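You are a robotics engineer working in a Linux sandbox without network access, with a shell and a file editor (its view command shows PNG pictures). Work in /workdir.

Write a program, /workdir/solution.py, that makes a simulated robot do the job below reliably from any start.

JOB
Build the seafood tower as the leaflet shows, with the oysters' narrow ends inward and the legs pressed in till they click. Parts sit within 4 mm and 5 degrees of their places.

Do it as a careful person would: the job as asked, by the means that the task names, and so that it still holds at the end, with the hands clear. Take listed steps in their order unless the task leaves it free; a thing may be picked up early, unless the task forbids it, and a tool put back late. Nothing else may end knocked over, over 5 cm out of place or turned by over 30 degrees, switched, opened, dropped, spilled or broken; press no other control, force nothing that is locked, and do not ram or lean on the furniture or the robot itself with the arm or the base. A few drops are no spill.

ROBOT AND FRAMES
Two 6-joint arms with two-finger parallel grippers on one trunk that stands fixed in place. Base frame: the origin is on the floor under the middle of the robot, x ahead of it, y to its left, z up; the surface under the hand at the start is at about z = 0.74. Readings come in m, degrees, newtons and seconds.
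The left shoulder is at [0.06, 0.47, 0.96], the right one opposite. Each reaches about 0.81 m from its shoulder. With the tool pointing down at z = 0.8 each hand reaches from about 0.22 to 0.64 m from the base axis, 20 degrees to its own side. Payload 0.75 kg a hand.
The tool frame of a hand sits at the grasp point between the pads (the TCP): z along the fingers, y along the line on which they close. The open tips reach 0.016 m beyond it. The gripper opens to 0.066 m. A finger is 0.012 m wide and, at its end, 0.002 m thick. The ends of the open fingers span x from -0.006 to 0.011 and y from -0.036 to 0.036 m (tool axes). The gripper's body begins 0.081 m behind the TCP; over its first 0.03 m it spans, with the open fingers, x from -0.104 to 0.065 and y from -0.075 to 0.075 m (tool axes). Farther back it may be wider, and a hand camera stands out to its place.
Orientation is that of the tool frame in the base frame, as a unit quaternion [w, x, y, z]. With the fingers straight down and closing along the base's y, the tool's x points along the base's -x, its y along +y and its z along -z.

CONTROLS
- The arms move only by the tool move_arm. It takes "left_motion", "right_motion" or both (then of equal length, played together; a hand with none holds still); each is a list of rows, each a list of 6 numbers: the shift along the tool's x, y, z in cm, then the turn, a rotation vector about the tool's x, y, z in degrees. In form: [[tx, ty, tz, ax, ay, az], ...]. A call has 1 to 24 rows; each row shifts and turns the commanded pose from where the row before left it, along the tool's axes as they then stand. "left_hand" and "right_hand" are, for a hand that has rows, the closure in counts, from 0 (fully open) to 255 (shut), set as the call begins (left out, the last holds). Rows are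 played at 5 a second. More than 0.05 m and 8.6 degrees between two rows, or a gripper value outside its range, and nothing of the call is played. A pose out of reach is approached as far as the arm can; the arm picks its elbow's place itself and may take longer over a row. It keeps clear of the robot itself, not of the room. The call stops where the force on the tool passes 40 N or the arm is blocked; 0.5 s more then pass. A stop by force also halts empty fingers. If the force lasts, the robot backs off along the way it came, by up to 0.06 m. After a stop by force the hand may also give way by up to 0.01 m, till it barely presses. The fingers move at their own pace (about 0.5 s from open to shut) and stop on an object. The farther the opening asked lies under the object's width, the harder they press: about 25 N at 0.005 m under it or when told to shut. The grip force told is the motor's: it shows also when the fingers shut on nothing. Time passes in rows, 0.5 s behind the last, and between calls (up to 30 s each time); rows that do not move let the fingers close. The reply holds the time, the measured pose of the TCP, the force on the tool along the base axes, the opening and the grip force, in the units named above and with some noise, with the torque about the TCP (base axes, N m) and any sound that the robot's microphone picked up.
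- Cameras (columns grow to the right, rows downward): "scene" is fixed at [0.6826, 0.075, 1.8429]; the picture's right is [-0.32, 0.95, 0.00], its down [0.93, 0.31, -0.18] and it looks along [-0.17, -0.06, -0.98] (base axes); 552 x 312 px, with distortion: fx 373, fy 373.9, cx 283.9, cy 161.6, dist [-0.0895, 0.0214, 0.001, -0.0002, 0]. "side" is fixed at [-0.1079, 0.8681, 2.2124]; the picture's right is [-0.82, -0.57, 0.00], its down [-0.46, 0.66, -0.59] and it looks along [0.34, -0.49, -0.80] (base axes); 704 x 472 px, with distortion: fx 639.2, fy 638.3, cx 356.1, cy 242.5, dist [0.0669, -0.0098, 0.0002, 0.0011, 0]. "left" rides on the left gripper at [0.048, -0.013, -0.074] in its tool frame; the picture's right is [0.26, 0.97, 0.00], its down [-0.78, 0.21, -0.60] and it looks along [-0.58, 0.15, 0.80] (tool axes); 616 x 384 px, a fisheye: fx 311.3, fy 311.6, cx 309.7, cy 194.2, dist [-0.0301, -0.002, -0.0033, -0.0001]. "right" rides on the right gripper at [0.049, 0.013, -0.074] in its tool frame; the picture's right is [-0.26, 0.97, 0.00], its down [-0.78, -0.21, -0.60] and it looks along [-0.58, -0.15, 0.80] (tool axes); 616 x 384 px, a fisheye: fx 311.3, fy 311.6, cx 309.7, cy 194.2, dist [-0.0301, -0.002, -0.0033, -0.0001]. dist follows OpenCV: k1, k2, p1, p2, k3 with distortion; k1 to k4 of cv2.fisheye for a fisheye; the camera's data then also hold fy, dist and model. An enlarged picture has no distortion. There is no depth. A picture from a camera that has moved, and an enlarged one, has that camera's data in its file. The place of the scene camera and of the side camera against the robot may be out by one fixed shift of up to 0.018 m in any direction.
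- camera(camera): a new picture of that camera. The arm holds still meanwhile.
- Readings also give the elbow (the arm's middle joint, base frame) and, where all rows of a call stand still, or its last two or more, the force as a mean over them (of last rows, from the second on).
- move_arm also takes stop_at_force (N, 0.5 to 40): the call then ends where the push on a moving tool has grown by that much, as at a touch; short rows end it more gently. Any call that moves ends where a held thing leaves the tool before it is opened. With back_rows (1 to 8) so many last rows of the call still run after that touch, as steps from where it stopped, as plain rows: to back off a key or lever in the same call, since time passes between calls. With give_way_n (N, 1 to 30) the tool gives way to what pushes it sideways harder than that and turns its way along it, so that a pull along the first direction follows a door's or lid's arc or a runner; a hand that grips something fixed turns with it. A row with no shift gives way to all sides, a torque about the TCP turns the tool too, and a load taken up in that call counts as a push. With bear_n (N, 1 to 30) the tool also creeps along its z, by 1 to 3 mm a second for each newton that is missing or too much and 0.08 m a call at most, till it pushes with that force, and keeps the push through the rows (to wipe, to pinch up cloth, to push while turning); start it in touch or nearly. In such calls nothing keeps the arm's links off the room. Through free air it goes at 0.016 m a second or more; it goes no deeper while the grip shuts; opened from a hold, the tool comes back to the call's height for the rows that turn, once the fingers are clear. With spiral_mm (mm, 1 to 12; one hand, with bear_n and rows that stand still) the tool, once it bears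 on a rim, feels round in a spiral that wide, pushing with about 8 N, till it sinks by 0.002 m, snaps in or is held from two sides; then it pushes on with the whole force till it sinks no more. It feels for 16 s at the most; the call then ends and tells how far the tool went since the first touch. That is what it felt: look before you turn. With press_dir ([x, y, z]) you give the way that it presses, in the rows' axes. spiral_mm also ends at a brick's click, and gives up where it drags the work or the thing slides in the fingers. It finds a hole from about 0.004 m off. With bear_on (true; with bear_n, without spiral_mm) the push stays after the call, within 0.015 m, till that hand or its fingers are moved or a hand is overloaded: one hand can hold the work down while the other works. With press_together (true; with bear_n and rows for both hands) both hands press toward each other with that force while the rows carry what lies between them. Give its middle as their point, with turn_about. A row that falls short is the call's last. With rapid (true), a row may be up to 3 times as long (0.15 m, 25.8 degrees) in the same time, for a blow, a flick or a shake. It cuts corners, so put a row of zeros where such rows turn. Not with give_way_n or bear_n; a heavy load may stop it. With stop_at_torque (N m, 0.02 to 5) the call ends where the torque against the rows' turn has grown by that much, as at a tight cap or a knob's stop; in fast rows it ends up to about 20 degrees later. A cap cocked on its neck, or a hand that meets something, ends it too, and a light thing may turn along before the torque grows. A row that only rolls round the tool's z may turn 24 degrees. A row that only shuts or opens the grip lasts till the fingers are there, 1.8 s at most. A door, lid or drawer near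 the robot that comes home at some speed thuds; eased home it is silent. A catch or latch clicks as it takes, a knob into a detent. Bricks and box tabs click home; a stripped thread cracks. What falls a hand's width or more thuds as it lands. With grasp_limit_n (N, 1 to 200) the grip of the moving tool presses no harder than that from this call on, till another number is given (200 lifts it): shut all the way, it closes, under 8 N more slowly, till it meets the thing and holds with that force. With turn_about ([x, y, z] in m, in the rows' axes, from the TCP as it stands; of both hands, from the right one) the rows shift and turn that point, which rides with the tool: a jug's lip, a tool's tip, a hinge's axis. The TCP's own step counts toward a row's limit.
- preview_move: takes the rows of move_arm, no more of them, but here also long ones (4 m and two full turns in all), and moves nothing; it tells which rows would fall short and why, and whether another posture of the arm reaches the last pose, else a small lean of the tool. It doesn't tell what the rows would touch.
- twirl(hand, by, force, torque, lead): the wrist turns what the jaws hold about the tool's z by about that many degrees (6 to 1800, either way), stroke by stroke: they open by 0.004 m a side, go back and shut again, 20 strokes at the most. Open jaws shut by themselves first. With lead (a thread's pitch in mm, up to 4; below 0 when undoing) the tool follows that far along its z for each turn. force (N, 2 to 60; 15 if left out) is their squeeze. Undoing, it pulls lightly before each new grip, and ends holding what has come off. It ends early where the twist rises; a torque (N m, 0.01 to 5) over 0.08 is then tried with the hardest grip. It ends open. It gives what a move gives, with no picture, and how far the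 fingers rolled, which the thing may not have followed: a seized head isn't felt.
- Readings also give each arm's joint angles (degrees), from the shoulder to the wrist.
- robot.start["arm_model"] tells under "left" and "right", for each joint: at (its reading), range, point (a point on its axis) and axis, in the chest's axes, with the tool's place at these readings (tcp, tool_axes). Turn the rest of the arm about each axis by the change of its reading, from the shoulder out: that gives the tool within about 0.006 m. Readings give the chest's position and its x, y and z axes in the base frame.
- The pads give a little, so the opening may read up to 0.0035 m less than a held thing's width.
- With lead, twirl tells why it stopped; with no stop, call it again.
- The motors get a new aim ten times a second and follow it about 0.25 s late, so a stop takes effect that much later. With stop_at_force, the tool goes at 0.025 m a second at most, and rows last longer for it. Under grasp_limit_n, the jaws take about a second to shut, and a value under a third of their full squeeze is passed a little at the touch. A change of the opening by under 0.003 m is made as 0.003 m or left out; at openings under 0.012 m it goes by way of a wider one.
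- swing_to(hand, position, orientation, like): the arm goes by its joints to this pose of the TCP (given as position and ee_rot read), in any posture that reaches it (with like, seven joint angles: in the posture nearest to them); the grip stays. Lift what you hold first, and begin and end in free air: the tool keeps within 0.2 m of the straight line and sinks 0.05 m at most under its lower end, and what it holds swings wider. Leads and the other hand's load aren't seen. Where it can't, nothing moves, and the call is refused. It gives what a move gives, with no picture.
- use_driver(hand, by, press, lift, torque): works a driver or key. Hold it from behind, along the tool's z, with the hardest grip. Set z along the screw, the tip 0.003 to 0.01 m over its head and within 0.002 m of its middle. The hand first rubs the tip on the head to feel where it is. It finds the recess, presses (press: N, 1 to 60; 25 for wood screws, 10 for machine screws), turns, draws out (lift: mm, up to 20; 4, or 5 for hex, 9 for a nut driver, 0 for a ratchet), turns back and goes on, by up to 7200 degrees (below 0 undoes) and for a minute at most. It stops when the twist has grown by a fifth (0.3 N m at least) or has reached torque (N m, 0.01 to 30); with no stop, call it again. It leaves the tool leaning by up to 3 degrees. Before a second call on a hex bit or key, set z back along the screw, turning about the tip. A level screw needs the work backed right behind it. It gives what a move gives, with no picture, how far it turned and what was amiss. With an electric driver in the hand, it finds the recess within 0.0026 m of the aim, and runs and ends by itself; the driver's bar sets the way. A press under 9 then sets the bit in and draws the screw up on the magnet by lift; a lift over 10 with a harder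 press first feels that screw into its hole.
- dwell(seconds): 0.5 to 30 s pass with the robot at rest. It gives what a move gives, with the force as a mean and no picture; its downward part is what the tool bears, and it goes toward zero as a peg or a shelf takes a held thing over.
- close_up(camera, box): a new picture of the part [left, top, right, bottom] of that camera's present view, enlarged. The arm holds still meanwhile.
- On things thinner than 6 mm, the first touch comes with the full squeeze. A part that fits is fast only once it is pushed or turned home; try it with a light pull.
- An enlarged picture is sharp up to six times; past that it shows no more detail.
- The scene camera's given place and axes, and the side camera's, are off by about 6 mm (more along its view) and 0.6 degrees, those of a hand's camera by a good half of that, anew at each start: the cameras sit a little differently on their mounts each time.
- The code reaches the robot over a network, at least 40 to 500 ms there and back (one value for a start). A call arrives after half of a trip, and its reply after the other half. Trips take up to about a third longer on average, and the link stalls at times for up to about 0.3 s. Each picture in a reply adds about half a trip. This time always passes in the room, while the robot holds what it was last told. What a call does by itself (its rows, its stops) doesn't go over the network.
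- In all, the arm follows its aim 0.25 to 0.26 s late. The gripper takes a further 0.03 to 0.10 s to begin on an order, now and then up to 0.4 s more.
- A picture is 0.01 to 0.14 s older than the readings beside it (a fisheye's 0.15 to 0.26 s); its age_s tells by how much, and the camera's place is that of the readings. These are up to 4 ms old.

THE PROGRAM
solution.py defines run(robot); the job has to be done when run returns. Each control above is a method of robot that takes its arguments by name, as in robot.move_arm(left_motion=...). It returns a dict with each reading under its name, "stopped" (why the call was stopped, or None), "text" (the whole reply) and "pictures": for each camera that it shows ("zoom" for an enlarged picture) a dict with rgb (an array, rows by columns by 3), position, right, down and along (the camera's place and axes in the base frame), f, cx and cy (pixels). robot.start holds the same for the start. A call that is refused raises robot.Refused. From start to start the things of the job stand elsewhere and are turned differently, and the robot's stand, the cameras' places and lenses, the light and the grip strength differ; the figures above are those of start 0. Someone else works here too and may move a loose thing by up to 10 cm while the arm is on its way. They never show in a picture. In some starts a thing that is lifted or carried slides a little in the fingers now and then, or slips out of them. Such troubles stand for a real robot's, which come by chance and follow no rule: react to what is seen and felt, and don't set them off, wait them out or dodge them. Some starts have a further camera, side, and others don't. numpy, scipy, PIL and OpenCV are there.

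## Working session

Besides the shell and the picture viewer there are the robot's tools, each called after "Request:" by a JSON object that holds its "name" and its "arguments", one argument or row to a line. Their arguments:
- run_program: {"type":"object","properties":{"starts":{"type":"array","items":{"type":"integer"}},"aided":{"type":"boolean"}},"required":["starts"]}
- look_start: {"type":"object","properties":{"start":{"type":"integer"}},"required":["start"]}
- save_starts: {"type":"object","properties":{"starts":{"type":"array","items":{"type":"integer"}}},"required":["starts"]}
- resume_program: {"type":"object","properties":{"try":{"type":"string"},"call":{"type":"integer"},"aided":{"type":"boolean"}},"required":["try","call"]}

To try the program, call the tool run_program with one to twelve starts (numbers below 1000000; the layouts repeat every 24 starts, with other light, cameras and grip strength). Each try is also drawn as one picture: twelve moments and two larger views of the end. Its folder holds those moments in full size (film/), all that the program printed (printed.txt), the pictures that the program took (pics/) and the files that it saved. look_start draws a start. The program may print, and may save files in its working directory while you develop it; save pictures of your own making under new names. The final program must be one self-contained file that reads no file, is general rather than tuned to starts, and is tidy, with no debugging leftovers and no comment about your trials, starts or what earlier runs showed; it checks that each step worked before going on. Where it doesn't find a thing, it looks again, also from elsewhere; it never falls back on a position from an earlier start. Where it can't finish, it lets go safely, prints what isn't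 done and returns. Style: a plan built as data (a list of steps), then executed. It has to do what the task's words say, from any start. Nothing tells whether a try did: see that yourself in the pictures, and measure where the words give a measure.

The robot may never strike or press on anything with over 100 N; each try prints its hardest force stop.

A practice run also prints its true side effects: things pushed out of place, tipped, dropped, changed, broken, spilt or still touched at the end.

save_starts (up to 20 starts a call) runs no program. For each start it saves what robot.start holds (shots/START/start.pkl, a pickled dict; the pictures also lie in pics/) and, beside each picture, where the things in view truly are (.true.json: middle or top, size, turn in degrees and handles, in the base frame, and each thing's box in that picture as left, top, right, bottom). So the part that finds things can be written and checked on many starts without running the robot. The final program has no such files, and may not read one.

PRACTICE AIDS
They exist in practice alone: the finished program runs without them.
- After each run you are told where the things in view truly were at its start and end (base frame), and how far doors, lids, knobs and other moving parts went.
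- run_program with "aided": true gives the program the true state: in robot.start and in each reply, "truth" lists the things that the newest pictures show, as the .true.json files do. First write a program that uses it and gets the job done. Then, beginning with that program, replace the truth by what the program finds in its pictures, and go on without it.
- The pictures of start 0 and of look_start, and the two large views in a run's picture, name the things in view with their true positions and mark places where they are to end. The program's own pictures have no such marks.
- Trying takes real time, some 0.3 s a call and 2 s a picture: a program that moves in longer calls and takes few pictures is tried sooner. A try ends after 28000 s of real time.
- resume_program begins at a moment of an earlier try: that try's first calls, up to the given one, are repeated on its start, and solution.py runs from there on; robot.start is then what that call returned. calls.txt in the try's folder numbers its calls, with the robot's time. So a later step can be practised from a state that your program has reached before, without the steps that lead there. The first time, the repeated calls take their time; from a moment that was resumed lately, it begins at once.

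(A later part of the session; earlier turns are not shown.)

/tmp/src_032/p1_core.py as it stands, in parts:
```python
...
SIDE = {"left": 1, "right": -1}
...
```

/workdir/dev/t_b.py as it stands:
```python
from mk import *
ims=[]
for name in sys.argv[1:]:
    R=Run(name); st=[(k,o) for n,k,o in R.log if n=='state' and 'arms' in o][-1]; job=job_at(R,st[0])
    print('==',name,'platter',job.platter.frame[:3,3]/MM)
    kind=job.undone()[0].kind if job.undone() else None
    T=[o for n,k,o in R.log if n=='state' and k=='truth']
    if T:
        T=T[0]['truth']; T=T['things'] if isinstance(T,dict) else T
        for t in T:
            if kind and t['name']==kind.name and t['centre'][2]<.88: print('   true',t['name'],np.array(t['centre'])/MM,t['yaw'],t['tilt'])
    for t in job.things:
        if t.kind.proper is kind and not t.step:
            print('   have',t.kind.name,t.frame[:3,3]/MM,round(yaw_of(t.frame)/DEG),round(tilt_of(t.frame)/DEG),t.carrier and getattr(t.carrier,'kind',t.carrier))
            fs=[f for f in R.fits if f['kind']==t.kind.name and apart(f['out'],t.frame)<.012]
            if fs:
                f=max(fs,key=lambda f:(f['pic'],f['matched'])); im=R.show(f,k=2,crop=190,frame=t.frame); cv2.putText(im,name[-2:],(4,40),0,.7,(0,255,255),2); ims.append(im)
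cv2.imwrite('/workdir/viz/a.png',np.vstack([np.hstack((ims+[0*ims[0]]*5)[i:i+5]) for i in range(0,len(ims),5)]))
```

Request:
{"name": "run_program", "arguments": {
  "starts": [80,83,84,85,86,87,88,89,90,91,92,93],
  "aided": true
}}

```text
start 80: the program ran to its end; ended at 2229 s after 936 calls; force stops 0; side effects: none; picture: runs/033_start80/film.png
truly, at the start (base frame, m): large ice platter middle [0.393, -0.053, 0.76], turned -91.0 degrees; oyster middle [0.282, 0.349, 0.755], turned 7.0 degrees; oyster middle [0.285, 0.266, 0.755], turned -5.0 degrees; oyster middle [0.289, 0.183, 0.755], turned 5.0 degrees; oyster middle [0.374, 0.352, 0.755], turned -2.0 degrees; oyster middle [0.377, 0.269, 0.755], turned 10.0 degrees; oyster middle [0.38, 0.186, 0.755], turned -1.0 degrees; lemon half middle [0.285, -0.272, 0.755], turned -90.0 degrees; lemon half middle [0.285, -0.338, 0.755], turned -90.0 degrees; lemon half middle [0.285, -0.404, 0.755], turned -90.0 degrees; sauce pot middle [0.285, -0.47, 0.761], turned -90.0 degrees; small ice dish middle [0.455, -0.34, 0.777], turned -90.0 degrees; prawn middle [0.453, 0.358, 0.752], turned 8.0 degrees; mussel middle [0.653, 0.249, 0.749], turned -141.0 degrees; prawn middle [0.457, 0.274, 0.752], turned -3.0 degrees; mussel middle [0.614, 0.385, 0.749], turned -109.0 degrees
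truly, at the end (base frame, m): large ice platter middle [0.393, -0.055, 0.76], turned -91.0 degrees; oyster middle [0.314, -0.007, 0.771], turned 150.0 degrees; oyster middle [0.311, -0.101, 0.771], turned -150.0 degrees; oyster middle [0.39, -0.149, 0.771], turned -90.0 degrees; oyster middle [0.396, 0.039, 0.771], turned 89.0 degrees; oyster middle [0.478, -0.009, 0.771], turned 30.0 degrees; oyster middle [0.476, -0.103, 0.771], turned -30.0 degrees; lemon half middle [0.451, 0.042, 0.771], turned 58.0 degrees; lemon half middle [0.447, -0.154, 0.771], turned -91.0 degrees; lemon half middle [0.283, -0.053, 0.771], turned -16.0 degrees; sauce pot middle [0.394, -0.055, 0.777], turned -91.0 degrees; small ice dish middle [0.405, -0.056, 0.904], turned -91.0 degrees; prawn middle [0.366, -0.01, 0.892], turned 120.0 degrees; mussel middle [0.541, 0.044, 0.752], turned 171.0 degrees; prawn middle [0.37, -0.1, 0.892], turned -121.0 degrees; mussel middle [0.42, -0.014, 0.892], turned 59.0 degrees
stopping: gave up on: lay mussel at 180 degrees on the small dish
not done: 2 lay mussel at 180 degrees on the small dish
22 troubles 935 EVAL sa1 1.0mm 0deg z0 t0 | oy6 2.6mm 1deg z0 t0 | le3 2.0mm 0deg z0 t0 | sm1 1.7mm 0deg z0 t0 | pr2 2.7mm 1deg z2 t0 | mu2 132.7mm 112deg z144 t83

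start 83: the program ran to its end; ended at 1747 s after 772 calls; force stops 0; side effects: none; picture: runs/033_start83/film.png
truly, at the start (base frame, m): large ice platter middle [0.448, -0.15, 0.76], turned -90.0 degrees; oyster middle [0.323, 0.26, 0.755], turned -162.0 degrees; oyster middle [0.341, 0.165, 0.755], turned -7.0 degrees; oyster middle [0.341, 0.082, 0.755], turned 3.0 degrees; oyster middle [0.433, 0.248, 0.755], turned -4.0 degrees; oyster middle [0.433, 0.165, 0.755], turned 8.0 degrees; oyster middle [0.433, 0.082, 0.755], turned -3.0 degrees; lemon half middle [0.335, -0.372, 0.755], turned -90.0 degrees; lemon half middle [0.335, -0.438, 0.755], turned -90.0 degrees; lemon half middle [0.359, -0.498, 0.755], turned 95.0 degrees; sauce pot middle [0.364, -0.573, 0.761], turned 86.0 degrees; small ice dish middle [0.505, -0.44, 0.777], turned -90.0 degrees; prawn middle [0.513, 0.25, 0.752], turned 6.0 degrees; mussel middle [0.583, 0.08, 0.753], turned 139.0 degrees; prawn middle [0.513, 0.167, 0.752], turned -5.0 degrees; mussel middle [0.697, 0.119, 0.749], turned 173.0 degrees
truly, at the end (base frame, m): large ice platter middle [0.448, -0.15, 0.76], turned -90.0 degrees; oyster middle [0.364, -0.104, 0.771], turned 150.0 degrees; oyster middle [0.365, -0.199, 0.771], turned -151.0 degrees; oyster middle [0.448, -0.246, 0.771], turned -91.0 degrees; oyster middle [0.447, -0.056, 0.771], turned 89.0 degrees; oyster middle [0.532, -0.103, 0.771], turned 30.0 degrees; oyster middle [0.53, -0.198, 0.771], turned -29.0 degrees; lemon half middle [0.505, -0.052, 0.771], turned 0.0 degrees; lemon half middle [0.503, -0.249, 0.771], turned -136.0 degrees; lemon half middle [0.336, -0.149, 0.771], turned 170.0 degrees; sauce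 pot middle [0.447, -0.151, 0.777], turned 86.0 degrees; small ice dish middle [0.459, -0.15, 0.904], turned -90.0 degrees; prawn middle [0.425, -0.195, 0.892], turned -120.0 degrees; mussel middle [0.472, -0.194, 0.892], turned -60.0 degrees; prawn middle [0.5, -0.147, 0.892], turned 0.0 degrees; mussel middle [0.725, 0.077, 0.749], turned 168.0 degrees
stopping: gave up on: lay mussel at 60 degrees on the small dish
not done: 3 lay mussel at 60 degrees on the small dish
21 troubles 771 EVAL sa1 1.4mm 0deg z0 t0 | oy6 2.3mm 1deg z0 t0 | le3 2.2mm 0deg z0 t0 | sm1 0.5mm 0deg z0 t0 | pr2 2.6mm 0deg z2 t0 | mu2 310.5mm 108deg z141 t0

start 84: the program ran to its end; ended at 2220 s after 1076 calls; force stops 4, the hardest at 50 N; side effects: none; picture: runs/033_start84/film.png
truly, at the start (base frame, m): large ice platter middle [0.475, -0.041, 0.76], turned -92.0 degrees; oyster middle [0.341, 0.348, 0.755], turned 5.0 degrees; oyster middle [0.341, 0.265, 0.755], turned -7.0 degrees; oyster middle [0.341, 0.182, 0.755], turned 3.0 degrees; oyster middle [0.433, 0.348, 0.755], turned -4.0 degrees; oyster middle [0.433, 0.265, 0.755], turned 8.0 degrees; oyster middle [0.433, 0.182, 0.755], turned -3.0 degrees; lemon half middle [0.317, -0.274, 0.755], turned -88.0 degrees; lemon half middle [0.32, -0.339, 0.755], turned -88.0 degrees; lemon half middle [0.322, -0.405, 0.755], turned -88.0 degrees; sauce pot middle [0.325, -0.471, 0.761], turned -88.0 degrees; small ice dish middle [0.49, -0.335, 0.777], turned -88.0 degrees; prawn middle [0.513, 0.35, 0.752], turned 6.0 degrees; mussel middle [0.721, 0.251, 0.749], turned 160.0 degrees; prawn middle [0.513, 0.267, 0.752], turned -5.0 degrees; mussel middle [0.6, 0.259, 0.753], turned -74.0 degrees
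truly, at the end (base frame, m): large ice platter middle [0.476, -0.038, 0.76], turned -93.0 degrees; oyster middle [0.397, 0.011, 0.771], turned 147.0 degrees; oyster middle [0.393, -0.081, 0.771], turned -153.0 degrees; oyster middle [0.472, -0.133, 0.771], turned -93.0 degrees; oyster middle [0.481, 0.054, 0.771], turned 87.0 degrees; oyster middle [0.561, 0.004, 0.771], turned 27.0 degrees; oyster middle [0.555, -0.09, 0.771], turned -33.0 degrees; lemon half middle [0.539, 0.056, 0.771], turned 43.0 degrees; lemon half middle [0.527, -0.138, 0.771], turned -92.0 degrees; lemon half middle [0.365, -0.031, 0.771], turned -2.0 degrees; sauce pot middle [0.478, -0.038, 0.777], turned 59.0 degrees; small ice dish middle [0.471, -0.028, 0.904], turned 27.0 degrees; prawn middle [0.531, -0.04, 0.892], turned -4.0 degrees; mussel middle [0.5, -0.082, 0.892], turned -63.0 degrees; prawn middle [0.45, -0.083, 0.892], turned -123.0 degrees; mussel middle [0.427, -0.035, 0.892], turned 177.0 degrees
13 troubles 1075 EVAL sa1 2.0mm 0deg z0 t0 | oy6 2.9mm 0deg z0 t0 | le3 2.0mm 0deg z0 t0 | sm1 0.7mm 0deg z0 t0 | pr2 2.4mm 1deg z2 t0 | mu2 2.2mm 0deg z2 t0

start 85: the program ran to its end; ended at 2820 s after 1044 calls; force stops 0; side effects: none; picture: runs/033_start85/film.png
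truly, at the start (base frame, m): large ice platter middle [0.457, -0.107, 0.76], turned -176.0 degrees; oyster middle [0.382, 0.301, 0.755], turned 6.0 degrees; oyster middle [0.383, 0.218, 0.755], turned -6.0 degrees; oyster middle [0.385, 0.135, 0.755], turned 4.0 degrees; oyster middle [0.474, 0.302, 0.755], turned -3.0 degrees; oyster middle [0.475, 0.219, 0.755], turned 9.0 degrees; oyster middle [0.477, 0.136, 0.755], turned -2.0 degrees; lemon half middle [0.385, -0.322, 0.755], turned -90.0 degrees; lemon half middle [0.385, -0.388, 0.755], turned -90.0 degrees; lemon half middle [0.385, -0.454, 0.755], turned -90.0 degrees; sauce pot middle [0.385, -0.52, 0.761], turned -90.0 degrees; small ice dish middle [0.555, -0.39, 0.777], turned -90.0 degrees; prawn middle [0.553, 0.306, 0.752], turned 7.0 degrees; mussel middle [0.733, 0.227, 0.749], turned -147.0 degrees; prawn middle [0.555, 0.223, 0.752], turned -4.0 degrees; mussel middle [0.728, 0.314, 0.749], turned -16.0 degrees
truly, at the end (base frame, m): large ice platter middle [0.458, -0.107, 0.76], turned -176.0 degrees; oyster middle [0.362, -0.115, 0.771], turned -176.0 degrees; oyster middle [0.416, -0.191, 0.771], turned -117.0 degrees; oyster middle [0.511, -0.185, 0.771], turned -56.0 degrees; oyster middle [0.403, -0.029, 0.771], turned 124.0 degrees; oyster middle [0.499, -0.02, 0.771], turned 65.0 degrees; oyster middle [0.552, -0.1, 0.771], turned 2.0 degrees; lemon half middle [0.45, 0.006, 0.771], turned 155.0 degrees; lemon half middle [0.559, -0.155, 0.771], turned -86.0 degrees; lemon half middle [0.364, -0.168, 0.771], turned -145.0 degrees; sauce pot middle [0.459, -0.106, 0.777], turned -85.0 degrees; small ice dish middle [0.467, -0.101, 0.904], turned -56.0 degrees; prawn middle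 [0.408, -0.087, 0.892], turned 154.0 degrees; mussel middle [0.503, -0.129, 0.892], turned -26.0 degrees; prawn middle [0.462, -0.161, 0.892], turned -87.0 degrees; mussel middle [0.455, -0.057, 0.892], turned 94.0 degrees
stopping: gave up on: lay mussel at 180 degrees on the small dish
not done: 2 lay mussel at 180 degrees on the small dish
21 troubles 1043 EVAL sa1 1.4mm 0deg z0 t0 | oy6 2.0mm 2deg z0 t0 | le3 2.0mm 0deg z0 t0 | sm1 0.3mm 0deg z0 t0 | pr2 2.8mm 1deg z2 t0 | mu2 1.2mm 0deg z2 t0

start 86: the program ran to its end; ended at 1576 s after 672 calls; force stops 0; side effects: none; picture: runs/033_start86/film.png
truly, at the start (base frame, m): large ice platter middle [0.4, -0.059, 0.76], turned -89.0 degrees; oyster middle [0.287, 0.344, 0.755], turned 6.0 degrees; oyster middle [0.288, 0.261, 0.755], turned -6.0 degrees; oyster middle [0.26, 0.161, 0.755], turned 61.0 degrees; oyster middle [0.379, 0.345, 0.755], turned -3.0 degrees; oyster middle [0.38, 0.262, 0.755], turned 9.0 degrees; oyster middle [0.381, 0.179, 0.755], turned -2.0 degrees; lemon half middle [0.299, -0.274, 0.755], turned -92.0 degrees; lemon half middle [0.297, -0.34, 0.755], turned -92.0 degrees; lemon half middle [0.295, -0.406, 0.755], turned -92.0 degrees; sauce pot middle [0.294, -0.472, 0.761], turned -92.0 degrees; small ice dish middle [0.467, -0.347, 0.777], turned -92.0 degrees; prawn middle [0.458, 0.348, 0.752], turned 7.0 degrees; mussel middle [0.669, 0.204, 0.749], turned 2.0 degrees; prawn middle [0.46, 0.265, 0.752], turned -4.0 degrees; mussel middle [0.578, 0.307, 0.749], turned -85.0 degrees
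truly, at the end (base frame, m): large ice platter middle [0.4, -0.06, 0.76], turned -89.0 degrees; oyster middle [0.315, -0.013, 0.771], turned 151.0 degrees; oyster middle [0.317, -0.109, 0.771], turned -149.0 degrees; oyster middle [0.402, -0.153, 0.771], turned -91.0 degrees; oyster middle [0.399, 0.034, 0.771], turned 91.0 degrees; oyster middle [0.479, -0.012, 0.771], turned 31.0 degrees; oyster middle [0.481, -0.106, 0.771], turned -30.0 degrees; lemon half middle [0.453, 0.038, 0.771], turned 105.0 degrees; lemon half middle [0.456, -0.155, 0.771], turned -90.0 degrees; lemon half middle [0.287, -0.061, 0.771], turned -16.0 degrees; sauce pot middle [0.399, -0.06, 0.777], turned -90.0 degrees; small ice dish middle [0.412, -0.06, 0.904], turned -89.0 degrees; prawn middle [0.371, -0.016, 0.892], turned 121.0 degrees; mussel middle [0.69, 0.203, 0.752], turned -77.0 degrees; prawn middle [0.376, -0.105, 0.892], turned -119.0 degrees; mussel middle [0.674, 0.263, 0.752], turned 125.0 degrees
stopping: gave up on: lay mussel at 300 degrees on the small dish
not done: 4 lay mussel at 300 degrees on the small dish
18 troubles 671 EVAL sa1 1.0mm 0deg z0 t0 | oy6 2.6mm 2deg z0 t0 | le3 2.0mm 0deg z0 t0 | sm1 1.5mm 0deg z0 t0 | pr2 2.6mm 0deg z2 t0 | mu2 372.8mm 138deg z144 t83

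start 87: the program ran to its end; ended at 2081 s after 957 calls; force stops 0; side effects: none; picture: runs/033_start87/film.png
truly, at the start (base frame, m): large ice platter middle [0.414, -0.061, 0.76], turned -91.0 degrees; oyster middle [0.272, 0.361, 0.755], turned 149.0 degrees; oyster middle [0.291, 0.265, 0.755], turned -7.0 degrees; oyster middle [0.291, 0.182, 0.755], turned 3.0 degrees; oyster middle [0.383, 0.348, 0.755], turned -4.0 degrees; oyster middle [0.383, 0.265, 0.755], turned 8.0 degrees; oyster middle [0.383, 0.182, 0.755], turned -3.0 degrees; lemon half middle [0.264, -0.272, 0.755], turned -166.0 degrees; lemon half middle [0.285, -0.338, 0.755], turned -90.0 degrees; lemon half middle [0.285, -0.404, 0.755], turned -90.0 degrees; sauce pot middle [0.285, -0.47, 0.761], turned -90.0 degrees; small ice dish middle [0.455, -0.34, 0.777], turned -90.0 degrees; prawn middle [0.463, 0.35, 0.752], turned 6.0 degrees; mussel middle [0.634, 0.235, 0.749], turned 115.0 degrees; prawn middle [0.463, 0.267, 0.752], turned -5.0 degrees; mussel middle [0.533, 0.2, 0.753], turned 78.0 degrees
truly, at the end (base frame, m): large ice platter middle [0.414, -0.061, 0.76], turned -91.0 degrees; oyster middle [0.333, -0.013, 0.771], turned 150.0 degrees; oyster middle [0.414, -0.156, 0.771], turned -91.0 degrees; oyster middle [0.495, -0.111, 0.771], turned -30.0 degrees; oyster middle [0.415, 0.036, 0.771], turned 89.0 degrees; oyster middle [0.331, -0.108, 0.771], turned -151.0 degrees; oyster middle [0.495, -0.014, 0.771], turned 29.0 degrees; lemon half middle [0.472, 0.036, 0.771], turned 29.0 degrees; lemon half middle [0.467, -0.159, 0.771], turned -91.0 degrees; lemon half middle [0.302, -0.06, 0.771], turned -15.0 degrees; sauce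 pot middle [0.412, -0.061, 0.777], turned -90.0 degrees; small ice dish middle [0.426, -0.061, 0.904], turned -91.0 degrees; prawn middle [0.388, -0.016, 0.892], turned 120.0 degrees; mussel middle [0.208, 0.052, 0.749], turned -166.0 degrees; prawn middle [0.387, -0.107, 0.892], turned -120.0 degrees; mussel middle [0.439, -0.018, 0.892], turned 60.0 degrees
stopping: gave up on: lay mussel at 180 degrees on the small dish
not done: 2 lay mussel at 180 degrees on the small dish
37 troubles 956 EVAL sa1 2.0mm 0deg z0 t0 | oy6 2.3mm 1deg z0 t0 | le3 1.3mm 0deg z0 t0 | sm1 1.5mm 0deg z0 t0 | pr2 2.4mm 1deg z2 t0 | mu2 192.4mm 15deg z141 t0

start 88: the program ran to its end; ended at 1896 s after 919 calls; force stops 0; side effects: none; picture: runs/033_start88/film.png
truly, at the start (base frame, m): large ice platter middle [0.417, -0.058, 0.76], turned -89.0 degrees; oyster middle [0.286, 0.348, 0.755], turned 3.0 degrees; oyster middle [0.282, 0.265, 0.755], turned -9.0 degrees; oyster middle [0.278, 0.182, 0.755], turned 1.0 degrees; oyster middle [0.378, 0.344, 0.755], turned -6.0 degrees; oyster middle [0.374, 0.261, 0.755], turned 6.0 degrees; oyster middle [0.37, 0.178, 0.755], turned -5.0 degrees; lemon half middle [0.288, -0.271, 0.755], turned 124.0 degrees; lemon half middle [0.275, -0.338, 0.755], turned -91.0 degrees; lemon half middle [0.274, -0.404, 0.755], turned -91.0 degrees; sauce pot middle [0.273, -0.47, 0.761], turned -91.0 degrees; small ice dish middle [0.445, -0.344, 0.777], turned -91.0 degrees; prawn middle [0.457, 0.342, 0.752], turned 4.0 degrees; mussel middle [0.628, 0.275, 0.749], turned -109.0 degrees; prawn middle [0.454, 0.259, 0.752], turned -7.0 degrees; mussel middle [0.525, 0.287, 0.753], turned -46.0 degrees
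truly, at the end (base frame, m): large ice platter middle [0.416, -0.06, 0.76], turned -90.0 degrees; oyster middle [0.333, -0.013, 0.771], turned 149.0 degrees; oyster middle [0.334, -0.108, 0.771], turned -149.0 degrees; oyster middle [0.418, -0.154, 0.771], turned -90.0 degrees; oyster middle [0.414, 0.034, 0.771], turned 90.0 degrees; oyster middle [0.497, -0.013, 0.771], turned 29.0 degrees; oyster middle [0.498, -0.108, 0.771], turned -27.0 degrees; lemon half middle [0.471, 0.035, 0.771], turned -27.0 degrees; lemon half middle [0.473, -0.157, 0.771], turned -91.0 degrees; lemon half middle [0.303, -0.06, 0.771], turned -91.0 degrees; sauce pot middle [0.415, -0.06, 0.777], turned -90.0 degrees; small ice dish middle [0.429, -0.06, 0.904], turned -90.0 degrees; prawn middle [0.392, -0.106, 0.892], turned -120.0 degrees; mussel middle [0.443, -0.104, 0.892], turned -61.0 degrees; prawn middle [0.471, -0.06, 0.892], turned 0.0 degrees; mussel middle [0.364, -0.061, 0.892], turned 177.0 degrees
5 troubles 918 EVAL sa1 1.0mm 0deg z0 t0 | oy6 2.2mm 3deg z0 t0 | le3 2.2mm 0deg z0 t0 | sm1 2.5mm 0deg z0 t0 | pr2 1.7mm 0deg z2 t0 | mu2 3.6mm 3deg z2 t0

start 89: the program ran to its end; ended at 2605 s after 1040 calls; force stops 0; side effects: none; picture: runs/033_start89/film.png
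truly, at the start (base frame, m): large ice platter middle [0.51, -0.043, 0.76], turned -91.0 degrees; oyster middle [0.379, 0.357, 0.755], turned 3.0 degrees; oyster middle [0.376, 0.274, 0.755], turned -9.0 degrees; oyster middle [0.374, 0.191, 0.755], turned 1.0 degrees; oyster middle [0.471, 0.355, 0.755], turned -6.0 degrees; oyster middle [0.468, 0.272, 0.755], turned 6.0 degrees; oyster middle [0.466, 0.189, 0.755], turned -5.0 degrees; lemon half middle [0.409, -0.27, 0.755], turned -97.0 degrees; lemon half middle [0.401, -0.335, 0.755], turned -97.0 degrees; lemon half middle [0.393, -0.401, 0.755], turned -97.0 degrees; sauce pot middle [0.385, -0.466, 0.761], turned -97.0 degrees; small ice dish middle [0.569, -0.358, 0.777], turned -97.0 degrees; prawn middle [0.55, 0.354, 0.752], turned 4.0 degrees; mussel middle [0.71, 0.251, 0.749], turned -80.0 degrees; prawn middle [0.548, 0.271, 0.752], turned -7.0 degrees; mussel middle [0.621, 0.376, 0.753], turned 167.0 degrees
truly, at the end (base frame, m): large ice platter middle [0.51, -0.043, 0.76], turned -90.0 degrees; oyster middle [0.43, 0.005, 0.771], turned 149.0 degrees; oyster middle [0.427, -0.088, 0.771], turned -151.0 degrees; oyster middle [0.508, -0.138, 0.771], turned -90.0 degrees; oyster middle [0.512, 0.05, 0.771], turned 90.0 degrees; oyster middle [0.593, 0.003, 0.771], turned 30.0 degrees; oyster middle [0.591, -0.09, 0.771], turned -31.0 degrees; lemon half middle [0.566, 0.053, 0.771], turned -157.0 degrees; lemon half middle [0.564, -0.141, 0.771], turned -97.0 degrees; lemon half middle [0.397, -0.042, 0.771], turned -7.0 degrees; sauce pot middle [0.51, -0.043, 0.777], turned -97.0 degrees; small ice dish middle [0.503, -0.033, 0.904], turned 29.0 degrees; prawn middle [0.483, -0.089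, 0.892], turned -121.0 degrees; mussel middle [0.535, 0.0, 0.892], turned 59.0 degrees; prawn middle [0.562, -0.044, 0.892], turned -2.0 degrees; mussel middle [0.534, -0.085, 0.892], turned -63.0 degrees
7 troubles 1039 EVAL sa1 0.0mm 0deg z0 t0 | oy6 2.8mm 1deg z0 t0 | le3 2.2mm 0deg z0 t0 | sm1 2.1mm 1deg z0 t0 | pr2 2.5mm 1deg z2 t0 | mu2 2.1mm 2deg z2 t0

start 90: the program ran to its end; ended at 1853 s after 835 calls; force stops 0; side effects: none; picture: runs/033_start90/film.png
truly, at the start (base frame, m): large ice platter middle [0.418, -0.155, 0.76], turned -90.0 degrees; oyster middle [0.281, 0.258, 0.755], turned 2.0 degrees; oyster middle [0.276, 0.175, 0.755], turned -10.0 degrees; oyster middle [0.271, 0.092, 0.755], turned 0.0 degrees; oyster middle [0.373, 0.252, 0.755], turned -7.0 degrees; oyster middle [0.368, 0.169, 0.755], turned 5.0 degrees; oyster middle [0.363, 0.087, 0.755], turned -6.0 degrees; lemon half middle [0.271, -0.369, 0.755], turned -89.0 degrees; lemon half middle [0.272, -0.435, 0.755], turned -89.0 degrees; lemon half middle [0.273, -0.501, 0.755], turned -89.0 degrees; sauce pot middle [0.273, -0.567, 0.761], turned -89.0 degrees; small ice dish middle [0.442, -0.435, 0.777], turned -89.0 degrees; prawn middle [0.452, 0.25, 0.752], turned 3.0 degrees; mussel middle [0.642, 0.219, 0.749], turned 129.0 degrees; prawn middle [0.448, 0.167, 0.752], turned -8.0 degrees; mussel middle [0.623, 0.144, 0.749], turned 171.0 degrees
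truly, at the end (base frame, m): large ice platter middle [0.418, -0.155, 0.76], turned -90.0 degrees; oyster middle [0.335, -0.109, 0.771], turned 148.0 degrees; oyster middle [0.336, -0.203, 0.771], turned -151.0 degrees; oyster middle [0.417, -0.25, 0.771], turned -91.0 degrees; oyster middle [0.419, -0.061, 0.771], turned 89.0 degrees; oyster middle [0.502, -0.108, 0.771], turned 30.0 degrees; oyster middle [0.5, -0.203, 0.771], turned -31.0 degrees; lemon half middle [0.476, -0.057, 0.771], turned 18.0 degrees; lemon half middle [0.474, -0.252, 0.771], turned -87.0 degrees; lemon half middle [0.306, -0.152, 0.771], turned -177.0 degrees; sauce pot middle [0.417, -0.156, 0.777], turned -87.0 degrees; small ice dish middle [0.429, -0.155, 0.904], turned -90.0 degrees; prawn middle [0.39, -0.111, 0.892], turned 120.0 degrees; mussel middle [0.443, -0.2, 0.892], turned -60.0 degrees; prawn middle [0.393, -0.202, 0.892], turned -120.0 degrees; mussel middle [0.658, 0.096, 0.751], turned 145.0 degrees
stopping: gave up on: lay mussel at 60 degrees on the small dish
not done: 3 lay mussel at 60 degrees on the small dish
20 troubles 834 EVAL sa1 1.4mm 0deg z0 t0 | oy6 1.8mm 2deg z0 t0 | le3 3.0mm 0deg z0 t0 | sm1 0.5mm 0deg z0 t0 | pr2 1.5mm 0deg z2 t0 | mu2 297.6mm 85deg z152 t64

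start 91: the program ran to its end; ended at 2002 s after 855 calls; force stops 0; side effects: none; picture: runs/033_start91/film.png
truly, at the start (base frame, m): large ice platter middle [0.405, -0.049, 0.76], turned -91.0 degrees; oyster middle [0.278, 0.376, 0.755], turned -150.0 degrees; oyster middle [0.277, 0.281, 0.755], turned -80.0 degrees; oyster middle [0.291, 0.182, 0.755], turned 3.0 degrees; oyster middle [0.383, 0.348, 0.755], turned -4.0 degrees; oyster middle [0.383, 0.265, 0.755], turned 8.0 degrees; oyster middle [0.383, 0.182, 0.755], turned -3.0 degrees; lemon half middle [0.285, -0.272, 0.755], turned -90.0 degrees; lemon half middle [0.285, -0.338, 0.755], turned -90.0 degrees; lemon half middle [0.285, -0.404, 0.755], turned -90.0 degrees; sauce pot middle [0.285, -0.47, 0.761], turned -90.0 degrees; small ice dish middle [0.455, -0.34, 0.777], turned -90.0 degrees; prawn middle [0.463, 0.35, 0.752], turned 6.0 degrees; mussel middle [0.713, 0.251, 0.749], turned 21.0 degrees; prawn middle [0.463, 0.267, 0.752], turned -5.0 degrees; mussel middle [0.616, 0.199, 0.749], turned -170.0 degrees
truly, at the end (base frame, m): large ice platter middle [0.405, -0.049, 0.76], turned -91.0 degrees; oyster middle [0.323, -0.001, 0.771], turned 149.0 degrees; oyster middle [0.32, -0.097, 0.771], turned -151.0 degrees; oyster middle [0.404, -0.144, 0.771], turned -92.0 degrees; oyster middle [0.405, 0.046, 0.771], turned 87.0 degrees; oyster middle [0.489, -0.003, 0.771], turned 29.0 degrees; oyster middle [0.485, -0.1, 0.771], turned -31.0 degrees; lemon half middle [0.463, 0.045, 0.771], turned 41.0 degrees; lemon half middle [0.458, -0.148, 0.771], turned -91.0 degrees; lemon half middle [0.292, -0.045, 0.771], turned -31.0 degrees; sauce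 pot middle [0.406, -0.05, 0.777], turned -91.0 degrees; small ice dish middle [0.418, -0.049, 0.904], turned -91.0 degrees; prawn middle [0.379, -0.005, 0.892], turned 119.0 degrees; mussel middle [0.431, -0.094, 0.892], turned -61.0 degrees; prawn middle [0.379, -0.093, 0.892], turned -121.0 degrees; mussel middle [0.433, -0.004, 0.892], turned 60.0 degrees
10 troubles 854 EVAL sa1 1.4mm 0deg z0 t0 | oy6 2.7mm 2deg z0 t0 | le3 2.3mm 0deg z0 t0 | sm1 2.5mm 0deg z0 t0 | pr2 3.2mm 0deg z2 t0 | mu2 1.4mm 1deg z2 t0

start 92: the program ran to its end; ended at 2878 s after 1180 calls; force stops 0; side effects: none; picture: runs/033_start92/film.png
truly, at the start (base frame, m): large ice platter middle [0.442, -0.155, 0.76], turned -91.0 degrees; oyster middle [0.278, 0.269, 0.755], turned -59.0 degrees; oyster middle [0.281, 0.167, 0.755], turned -5.0 degrees; oyster middle [0.275, 0.08, 0.755], turned 67.0 degrees; oyster middle [0.37, 0.253, 0.755], turned -2.0 degrees; oyster middle [0.373, 0.17, 0.755], turned 10.0 degrees; oyster middle [0.376, 0.087, 0.755], turned -1.0 degrees; lemon half middle [0.285, -0.372, 0.755], turned -90.0 degrees; lemon half middle [0.285, -0.438, 0.755], turned -90.0 degrees; lemon half middle [0.285, -0.504, 0.755], turned -90.0 degrees; sauce pot middle [0.285, -0.57, 0.761], turned -90.0 degrees; small ice dish middle [0.455, -0.44, 0.777], turned -90.0 degrees; prawn middle [0.449, 0.258, 0.752], turned 8.0 degrees; mussel middle [0.516, 0.259, 0.753], turned -4.0 degrees; prawn middle [0.453, 0.175, 0.752], turned -3.0 degrees; mussel middle [0.605, 0.087, 0.749], turned -64.0 degrees
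truly, at the end (base frame, m): large ice platter middle [0.442, -0.155, 0.76], turned -91.0 degrees; oyster middle [0.36, -0.105, 0.771], turned 148.0 degrees; oyster middle [0.359, -0.202, 0.771], turned -151.0 degrees; oyster middle [0.44, -0.251, 0.771], turned -91.0 degrees; oyster middle [0.442, -0.061, 0.771], turned 89.0 degrees; oyster middle [0.524, -0.109, 0.771], turned 29.0 degrees; oyster middle [0.522, -0.204, 0.771], turned -32.0 degrees; lemon half middle [0.5, -0.06, 0.771], turned 28.0 degrees; lemon half middle [0.495, -0.253, 0.771], turned -91.0 degrees; lemon half middle [0.33, -0.152, 0.771], turned -169.0 degrees; sauce pot middle [0.441, -0.155, 0.777], turned -92.0 degrees; small ice dish middle [0.454, -0.155, 0.904], turned -91.0 degrees; prawn middle [0.414, -0.111, 0.892], turned 118.0 degrees; mussel middle [0.391, -0.154, 0.892], turned 179.0 degrees; prawn middle [0.417, -0.2, 0.892], turned -122.0 degrees; mussel middle [0.467, -0.199, 0.892], turned -61.0 degrees
18 troubles 1179 EVAL sa1 1.0mm 0deg z0 t0 | oy6 1.9mm 1deg z0 t0 | le3 1.3mm 0deg z0 t0 | sm1 1.5mm 0deg z0 t0 | pr2 3.1mm 1deg z2 t0 | mu2 1.5mm 0deg z2 t0

start 93: the program ran to its end; ended at 2029 s after 890 calls; force stops 0; side effects: none; picture: runs/033_start93/film.png
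truly, at the start (base frame, m): large ice platter middle [0.496, -0.051, 0.76], turned -92.0 degrees; oyster middle [0.371, 0.343, 0.755], turned -27.0 degrees; oyster middle [0.391, 0.265, 0.755], turned -7.0 degrees; oyster middle [0.391, 0.182, 0.755], turned 3.0 degrees; oyster middle [0.483, 0.348, 0.755], turned -4.0 degrees; oyster middle [0.483, 0.265, 0.755], turned 8.0 degrees; oyster middle [0.483, 0.182, 0.755], turned -3.0 degrees; lemon half middle [0.388, -0.272, 0.755], turned -92.0 degrees; lemon half middle [0.386, -0.338, 0.755], turned -92.0 degrees; lemon half middle [0.384, -0.404, 0.755], turned -92.0 degrees; sauce pot middle [0.382, -0.47, 0.761], turned -92.0 degrees; small ice dish middle [0.556, -0.345, 0.777], turned -92.0 degrees; prawn middle [0.563, 0.35, 0.752], turned 6.0 degrees; mussel middle [0.727, 0.343, 0.749], turned -81.0 degrees; prawn middle [0.563, 0.267, 0.752], turned -5.0 degrees; mussel middle [0.645, 0.249, 0.753], turned -55.0 degrees
truly, at the end (base frame, m): large ice platter middle [0.496, -0.052, 0.76], turned -92.0 degrees; oyster middle [0.416, -0.002, 0.771], turned 149.0 degrees; oyster middle [0.414, -0.096, 0.771], turned -151.0 degrees; oyster middle [0.493, -0.147, 0.771], turned -91.0 degrees; oyster middle [0.499, 0.041, 0.771], turned 88.0 degrees; oyster middle [0.579, -0.005, 0.771], turned 28.0 degrees; oyster middle [0.578, -0.102, 0.771], turned -32.0 degrees; lemon half middle [0.554, 0.045, 0.771], turned -98.0 degrees; lemon half middle [0.548, -0.151, 0.771], turned -96.0 degrees; lemon half middle [0.384, -0.048, 0.771], turned -96.0 degrees; sauce pot middle [0.497, -0.05, 0.777], turned -96.0 degrees; small ice dish middle [0.508, -0.052, 0.904], turned -92.0 degrees; prawn middle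 [0.47, -0.097, 0.892], turned -121.0 degrees; mussel middle [0.727, 0.343, 0.749], turned -81.0 degrees; prawn middle [0.55, -0.052, 0.892], turned -4.0 degrees; mussel middle [0.645, 0.249, 0.753], turned -55.0 degrees
stopping: gave up on: lay prawn at 120 degrees on the small dish
not done: 6 lay prawn at 120 degrees on the small dish
4 troubles 889 EVAL sa1 2.2mm 0deg z0 t0 | oy6 2.6mm 1deg z0 t0 | le3 2.4mm 0deg z0 t0 | sm1 1.6mm 0deg z0 t0 | pr2 0.8mm 2deg z2 t0 | mu2 405.5mm 139deg z141 t0
```

```bash
cd /workdir; cat > dev/tr.sh <<'E'
#!/bin/bash
# tr.sh RUN [from-call]: compact story after the first drop
f=/workdir/runs/$1/notes.txt; n=${2:-$(grep -m1 DROP $f | cut -d' ' -f1)}
echo "== $1"; awk -v n=$n '$1>=n' $f | grep "TROUBLE\|hunt\|plan\|DROP\|gone\| gap\|roll" | grep -v injected | sed -E 's/([0-9])\.[0-9]*/\1/g; s/ +/ /g; s/TROUBLE (the )?/!/; s/mussel/mu/g; s/prawn/pr/g; s/on its side/SIDE/; s/upside down/OVER/; s/left/L/; s/plan right/TURN/; s/plan //; s/right/R/; s/arm stopped in row [0-9]* \(.*hand\): the//; s/;.*//; s/was not where it had been/moved/; s/fingers did not get round the/nogrip/; s/there is no way/noway/; s/ 743 ?\]/]/; s/roll (-?[0-9]*).*/roll \1/; s/^[0-9]+ (gap|roll)/\1/' | uniq -c | sed -E 's/^ *1 //; s/^ *([0-9]+) ([0-9]+ !)/\1x \2/' | tr '\n' '|' | cut -c1-${3:-1700}; echo
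E
chmod +x dev/tr.sh; for s in 80 83 85 86; do dev/tr.sh 033_start$s; done; cd dev; OMP_NUM_THREADS=1 python t_b.py 033_start{80,83,85,86,87,90,93}
```

```text
== 033_start80
460 DROP pr 59 [457 164 926]|470 hunt pr [490 90]|472 pr L 0 0 44 59 136 343|gap 39|486 !L  held thing left the tool|490 pr L 5 0 32 47 7 89|gap 30|507 pr R -5 0 32 47 8 9|gap 30|528 pr L 42 0 32 47 24 60|gap 29|550 pr L 0 0 32 47 0 3|gap 30|571 !small dish did not show where it should|586 mu L -32 0 27 42 15 38|gap 25|601 DROP mu 77 [517 295 929]|606 mu L 0 0 27 42 0 80|609 !mu has moved|609 mu L 10 0 27 42 2 85|gap 25|626 mu R -5 0 27 42 3 10|gap 25|roll 0|648 mu L -25 0 27 42 58 77|gap 25|665 DROP mu 69 [649 219 939]|676 hunt mu SIDE [695 177]|678 mu L 20 0 27 42 7 25|gap 25|roll -0|701 TURN mu OVER L 42 26 70 tilt 67 [282 80 785 ] 112|gap 25|714 TURN mu OVER L 42 25 70 tilt 67 [282 80 785 ] 81|729 hunt mu SIDE [306 80]|731 TURN mu OVER L 15 43 100 tilt 65 [258 68 829 ] 213|gap 22|742 TURN mu OVER L 15 18 100 tilt 64 [258 68 829 ] 130|756 hunt mu SIDE [315 74]|758 TURN mu SIDE L 10 42 -45 tilt 60 [574 48 765 ] 154|gap 18|771 TURN mu SIDE L 10 18 -45 tilt 60 [574 48 765 ] 62|785 hunt mu SIDE [567 37]|787 TURN mu SIDE L -20 53 60 tilt 44 [577 55 769 ] 50|gap 12|799 !nogrip mu SIDE|799 TURN mu SIDE L -20 53 60 tilt 44 [577 55 769 ] 58|808 hunt mu SIDE [551 36]|810 !mu SIDE moved|4x 810 !noway to turn the mu SIDE|817 hunt mu SIDE [413 -11 760]|820 hunt mu OVER [468 -12 883]|822 hunt mu OVER [355 69 760]|824 TURN mu SIDE L -42 42 70 tilt 65 [282 80 785 ] 309|gap 0|835 !nogrip mu SIDE|835 TURN mu SIDE L -42 42 70 tilt 65 [282 80 785 ] 286|gap 0|847 !nogrip mu SIDE|847 TURN mu SIDE L -42 42 70 tilt 65 [282 80 785 ] 294|gap 0|858 !nogrip mu SIDE|858 TURN mu SIDE L -45 42 70 tilt 67 [282 80 785 ] 306|gap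 0|868 !nogrip mu SIDE|875 hunt mu SIDE [365 -39 760]|877 TURN mu SIDE L -3

== 033_start83
507 DROP pr 84 [491 56 909]|517 hunt pr OVER [462 5]|519 pr L 0 0 32 47 0 70|gap 31|536 pr R 0 0 32 47 0 0|gap 30|560 pr L 0 0 32 47 0 70|gap 30|579 pr R 0 0 32 47 0 0|gap 30|600 TURN pr OVER L 20 32 100 tilt 60 [287 -23 829 ] 129|gap 30|615 TURN pr OVER L 20 30 100 tilt 59 [287 -23 829 ] 110|624 pr R 0 0 32 47 0 0|gap 30|655 mu L -20 0 27 42 12 95|gap 24|673 DROP mu 77 [560 57 939]|677 mu L 15 0 27 42 6 87|gap 24|697 mu R 0 0 27 42 0 6|gap 24|roll 0|726 mu L 42 10 27 42 66 197|gap 25|744 DROP mu 53 [673 92 913 ]|754 hunt mu [718 72]|4x 756 !noway to move the mu|4x 760 !noway to move the mu|4x 764 !noway to move the mu|4x 768 !noway to move the mu|

== 033_start85
559 DROP pr 20 [516 231 956]|568 hunt pr [520 230]|570 hunt pr [536 166]|572 hunt pr [536 329]|576 gone pr [539 166 744]|607 pr L 10 0 32 47 2 82|gap 30|626 pr R -15 0 32 47 4 9|gap 30|651 pr L 0 0 32 47 0 70|gap 30|670 pr R 5 0 32 47 8 9|gap 31|692 pr L 0 0 32 47 0 70|gap 30|712 pr R 5 0 32 47 7 8|gap 30|738 pr R 0 0 32 47 0 0|gap 31|763 mu L 5 -10 27 42 54 164|gap 26|777 DROP mu 54 [585 191 911]|787 hunt mu OVER [665 181]|789 hunt mu SIDE [647 173]|791 mu L 45 0 55 66 98 265|gap 51|806 DROP mu 25 [690 242 930]|811 mu L -45 0 48 63 137 345|gap 29|833 mu R 0 0 27 42 4 10|839 !mu moved|839 mu R -10 0 27 42 8 17|gap 25|roll 0|862 mu L -32 0 27 42 24 117|gap 25|883 mu R 10 0 27 42 4 7|gap 25|roll -0|910 TURN mu SIDE L 32 53 50 tilt 0 [320 64 767] 19|gap 37|924 !L  held thing left the tool|934 hunt mu OVER [686 190]|936 hunt mu SIDE [746 27]|938 hunt mu SIDE [482 -75 760]|940 hunt mu SIDE [728 27]|948 hunt mu SIDE [410 59]|955 hunt mu SIDE [ 453 -257]|963 hunt mu SIDE [743 44]|968 hunt mu SIDE [ 286 -463]|972 hunt mu SIDE [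 631 -263]|977 hunt mu OVER [403 -81 760]|4x 979 !noway to turn the mu SIDE|988 hunt mu SIDE [ 396 -109 760]|990 hunt mu SIDE [373 90]|992 hunt mu SIDE [342 87]|994 hunt mu SIDE [ 383 -120 760]|997 hunt mu SIDE [ 411 -114 760]|999 hunt mu SIDE [ 439 -132 760]|4x 1001 !noway to turn the mu SIDE|1008 hunt mu OVER [ 435 -216 760]|4x 1011 !noway to turn the mu SIDE|1018 hunt mu SIDE [ 290 -107]|1020 hunt mu SIDE [ 287 -310]|1022 hunt mu SIDE [ 433 -135 760]|1024 hunt mu SIDE [ 458 -205 760]|1026 TURN mu SIDE R 32 53 35 tilt 15 [320 64 768] 168|gap 0|1041 !nogrip mu SIDE|3x 1041 !noway to turn the mu SIDE|

== 033_start86
490 DROP pr 63 [455 163 969]|496 pr L 0 0 32 47 0 75|gap 30|515 pr R -5 0 32 47 3 5|gap 30|539 pr L 42 0 32 47 24 72|gap 29|564 pr L -5 0 32 47 1 2|gap 31|590 mu L -42 -5 27 42 39 104|gap 25|606 DROP mu 41 [660 183 937]|617 hunt mu SIDE [520 33]|619 hunt mu SIDE [700 201]|622 hunt mu SIDE [719 22]|624 hunt mu SIDE [566 143]|626 hunt mu SIDE [701 9]|628 hunt mu OVER [710 188]|634 hunt mu SIDE [696 218]|636 mu L -35 0 27 42 17 42|gap 29|651 DROP mu 76 [570 288 898]|661 hunt mu OVER [695 264]|4x 663 !noway to move the mu|4x 665 !noway to move the mu|4x 667 !noway to move the mu|3x 669 !noway to move the mu|

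== 033_start80 platter [408.49 -60.7  740.02]
   true mussel [541.  44. 752.] 171.0 83
   have mussel upside down [328.86  38.59 761.01] 34 0 <mk.Kind object at 0x7fe453231fd0>
== 033_start83 platter [ 446.1  -157.1   740.22]
   true mussel [725.  77. 749.] 168.0 0
   have mussel [677.27 258.25 743.41] -97 0 None
   have mussel [720.35  72.1  743.38] 168 0 None
== 033_start85 platter [444.58 -84.25 740.88]
   have mussel on its side [ 436.77 -217.32  760.63] 175 0 <mk.Kind object at 0x7fe453231fd0>
== 033_start86 platter [409.76 -57.39 740.34]
   true mussel [690. 203. 752.] -77.0 83
   true mussel [674. 263. 752.] 125.0 83
   have mussel on its side [702.22 201.24 742.83] -70 0 None
   have mussel on its side [686.59 262.16 741.66] -58 0 None
   have mussel [689.78 296.17 743.85] -47 0 None
== 033_start87 platter [427.47 -54.81 740.51]
   true mussel [208.  52. 749.] -166.0 0
   have mussel [219.89  54.23 742.81] -165 0 None
== 033_start90 platter [ 400.74 -150.16  739.85]
   true mussel [658.  96. 751.] 145.0 64
   have mussel on its side [435.57   9.13 742.63] -10 0 None
   have mussel upside down [ 379.62 -204.42  759.29] -157 0 <mk.Kind object at 0x7fe453231fd0>
== 033_start93 platter [501.33 -55.27 740.  ]
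```

View /workdir/viz/a.png

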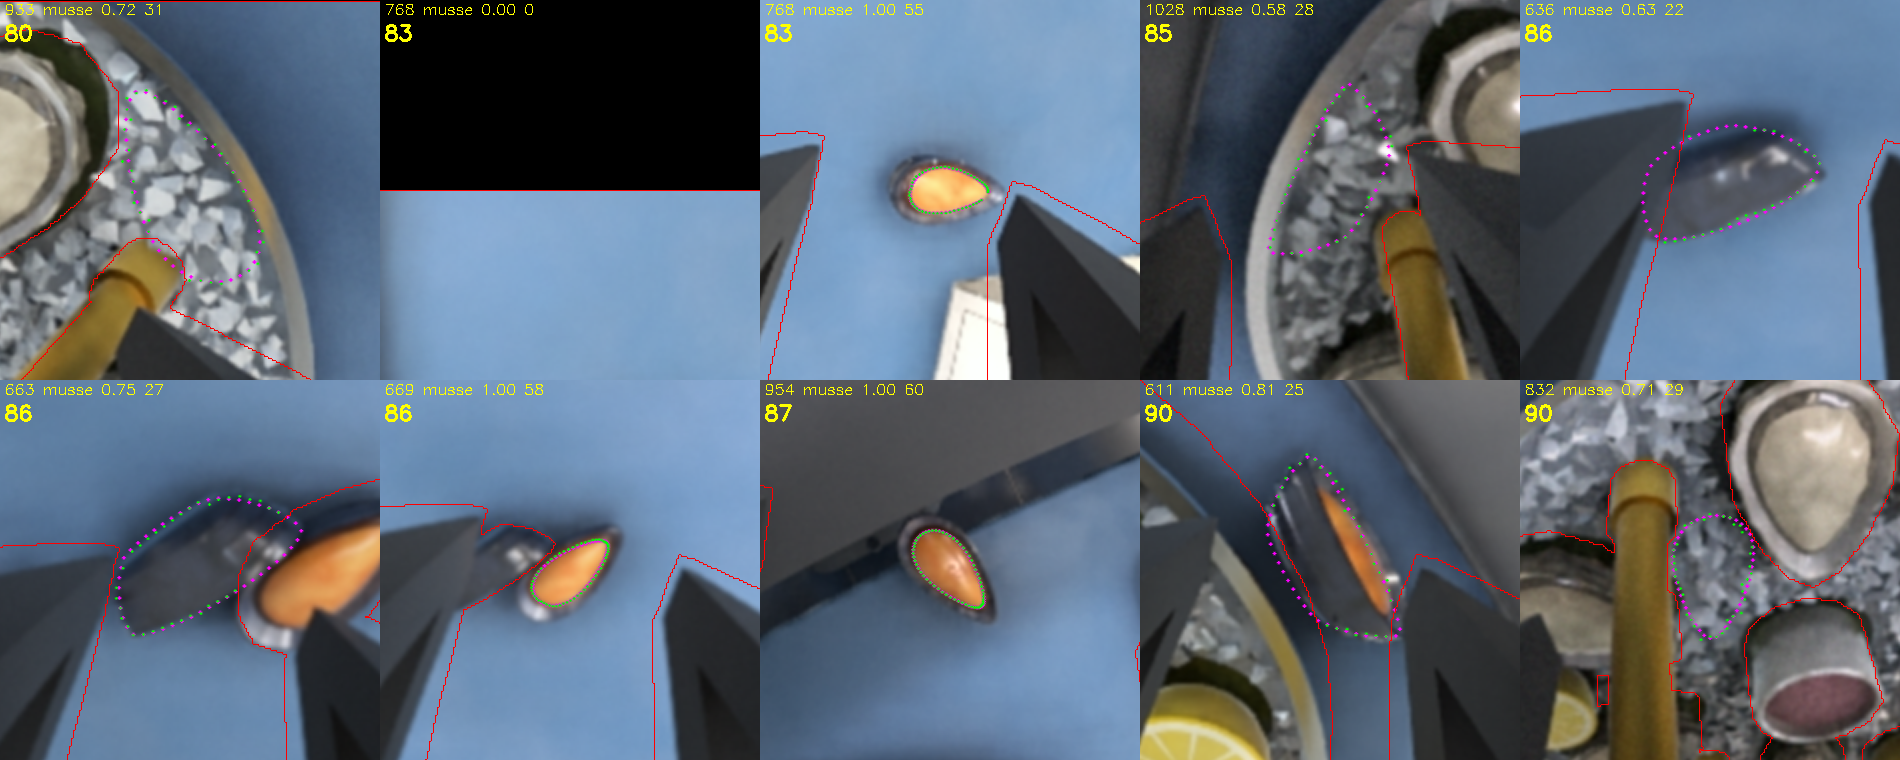

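```bash
cd /workdir; for s in 87 90 93; do dev/tr.sh 033_start$s "" 2000; done
```

```text
== 033_start87
664 DROP pr 66 [455 171 928]|668 pr L -10 -5 32 47 18 105|gap 30|686 pr R 10 0 32 47 2 5|gap 30|709 pr L 0 0 32 47 0 70|gap 31|729 pr R 0 0 32 47 0 0|gap 31|751 pr L -5 0 32 47 1 6|gap 31|772 pr R 0 0 32 47 0 0|gap 31|803 mu L -35 0 27 42 29 62|gap 26|820 DROP mu 89 [523 186 961]|830 hunt mu OVER [550 171]|832 mu L 15 0 27 42 8 89|gap 25|846 DROP mu 63 [621 225 930 ]|856 hunt mu SIDE [665 184]|858 mu L -40 0 27 42 42 85|gap 25|roll 0|883 TURN mu OVER L 45 26 70 tilt 65 [566 162 788] 88|gap 26|897 TURN mu OVER L 45 26 70 tilt 65 [566 162 788] 75|904 mu L -10 10 27 42 34 80|gap 25|roll 0|930 TURN mu SIDE L -35 42 -40 tilt 44 [260 88 764] 106|gap 21|940 TURN mu SIDE L -35 21 -40 tilt 44 [260 88 764] 30|4x 948 !noway to move the mu|4x 950 !noway to move the mu|4x 952 !noway to move the mu|4x 954 !noway to move the mu|

== 033_start90
487 DROP pr 44 [394 69 935]|491 pr R 30 0 32 47 31 51|gap 30|514 pr L 0 0 32 47 0 70|gap 30|533 pr R 0 0 32 47 0 0|gap 31|554 pr L -30 0 32 47 13 30|gap 31|582 mu L 10 0 27 42 5 84|gap 25|596 DROP mu 66 [460 65 927]|606 hunt mu SIDE [330 -41 759]|609 hunt mu SIDE [435 8]|611 mu L 20 0 27 42 13 96|gap 25|625 DROP mu 49 [570 135 969 ]|635 hunt mu SIDE [620 116]|637 hunt mu SIDE [520 212]|639 hunt mu SIDE [522 156]|641 hunt mu SIDE [519 134]|643 hunt mu SIDE [520 194]|645 hunt mu SIDE [522 173]|651 hunt mu SIDE [314 65]|656 hunt mu SIDE [ 331 -262 759]|658 mu L -20 0 27 42 10 93|gap 25|677 mu R 0 0 27 42 0 6|gap 25|roll 1|701 TURN mu SIDE R -30 42 50 tilt 70 [214 -2 767] 311|gap 0|714 !nogrip mu SIDE|714 TURN mu SIDE R -38 42 50 tilt 75 [214 -2 767] 302|gap 0|724 !nogrip mu SIDE|724 TURN mu SIDE R 35 42 -55 tilt 70 [218 -70 789] 299|gap 0|735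 !nogrip mu SIDE|735 TURN mu SIDE R -38 42 50 tilt 75 [214 -2 767] 309|gap 0|747 !nogrip mu SIDE|754 hunt mu SIDE [ 369 -204 759]|4x 756 !noway to turn the mu SIDE|763 hunt mu OVER [ 378 -207 759]|4x 765 !noway to turn the mu SIDE|772 hunt mu OVER [ 343 -268 759]|774 TURN mu OVER R 38 53 80 tilt 62 [215 7 801 ] 317|gap 0|786 !nogrip mu OVER|786 TURN mu OVER R 40 53 80 tilt 60 [215 7 801 ] 321|gap 0|798 !nogrip mu OVER|798 TURN mu OVER R -45 53 -55 tilt 80 [218 -76 789] 320|gap 0|809 !nogrip mu OVER|809 TURN mu OVER R 40 53 80 tilt 60 [215 7 801 ] 199|gap 0|821 !nogrip mu OVER|829 hunt mu SIDE [ 365 -201 759]|

== 033_start93
548 DROP pr 57 [556 156 917 ]|558 hunt pr [597 107]|618 pr L 0 0 32 47 0 103|gap 31|639 pr R 25 0 32 47 10 33|gap 30|660 pr L 5 0 32 47 1 74|gap 30|680 pr R 0 0 32 47 7 7|gap 30|707 hunt pr [595 105]|765 !no pr is to be found|768 hunt pr [595 105]|826 !no pr is to be found|829 hunt pr [597 105]|887 !no pr is to be found|
```

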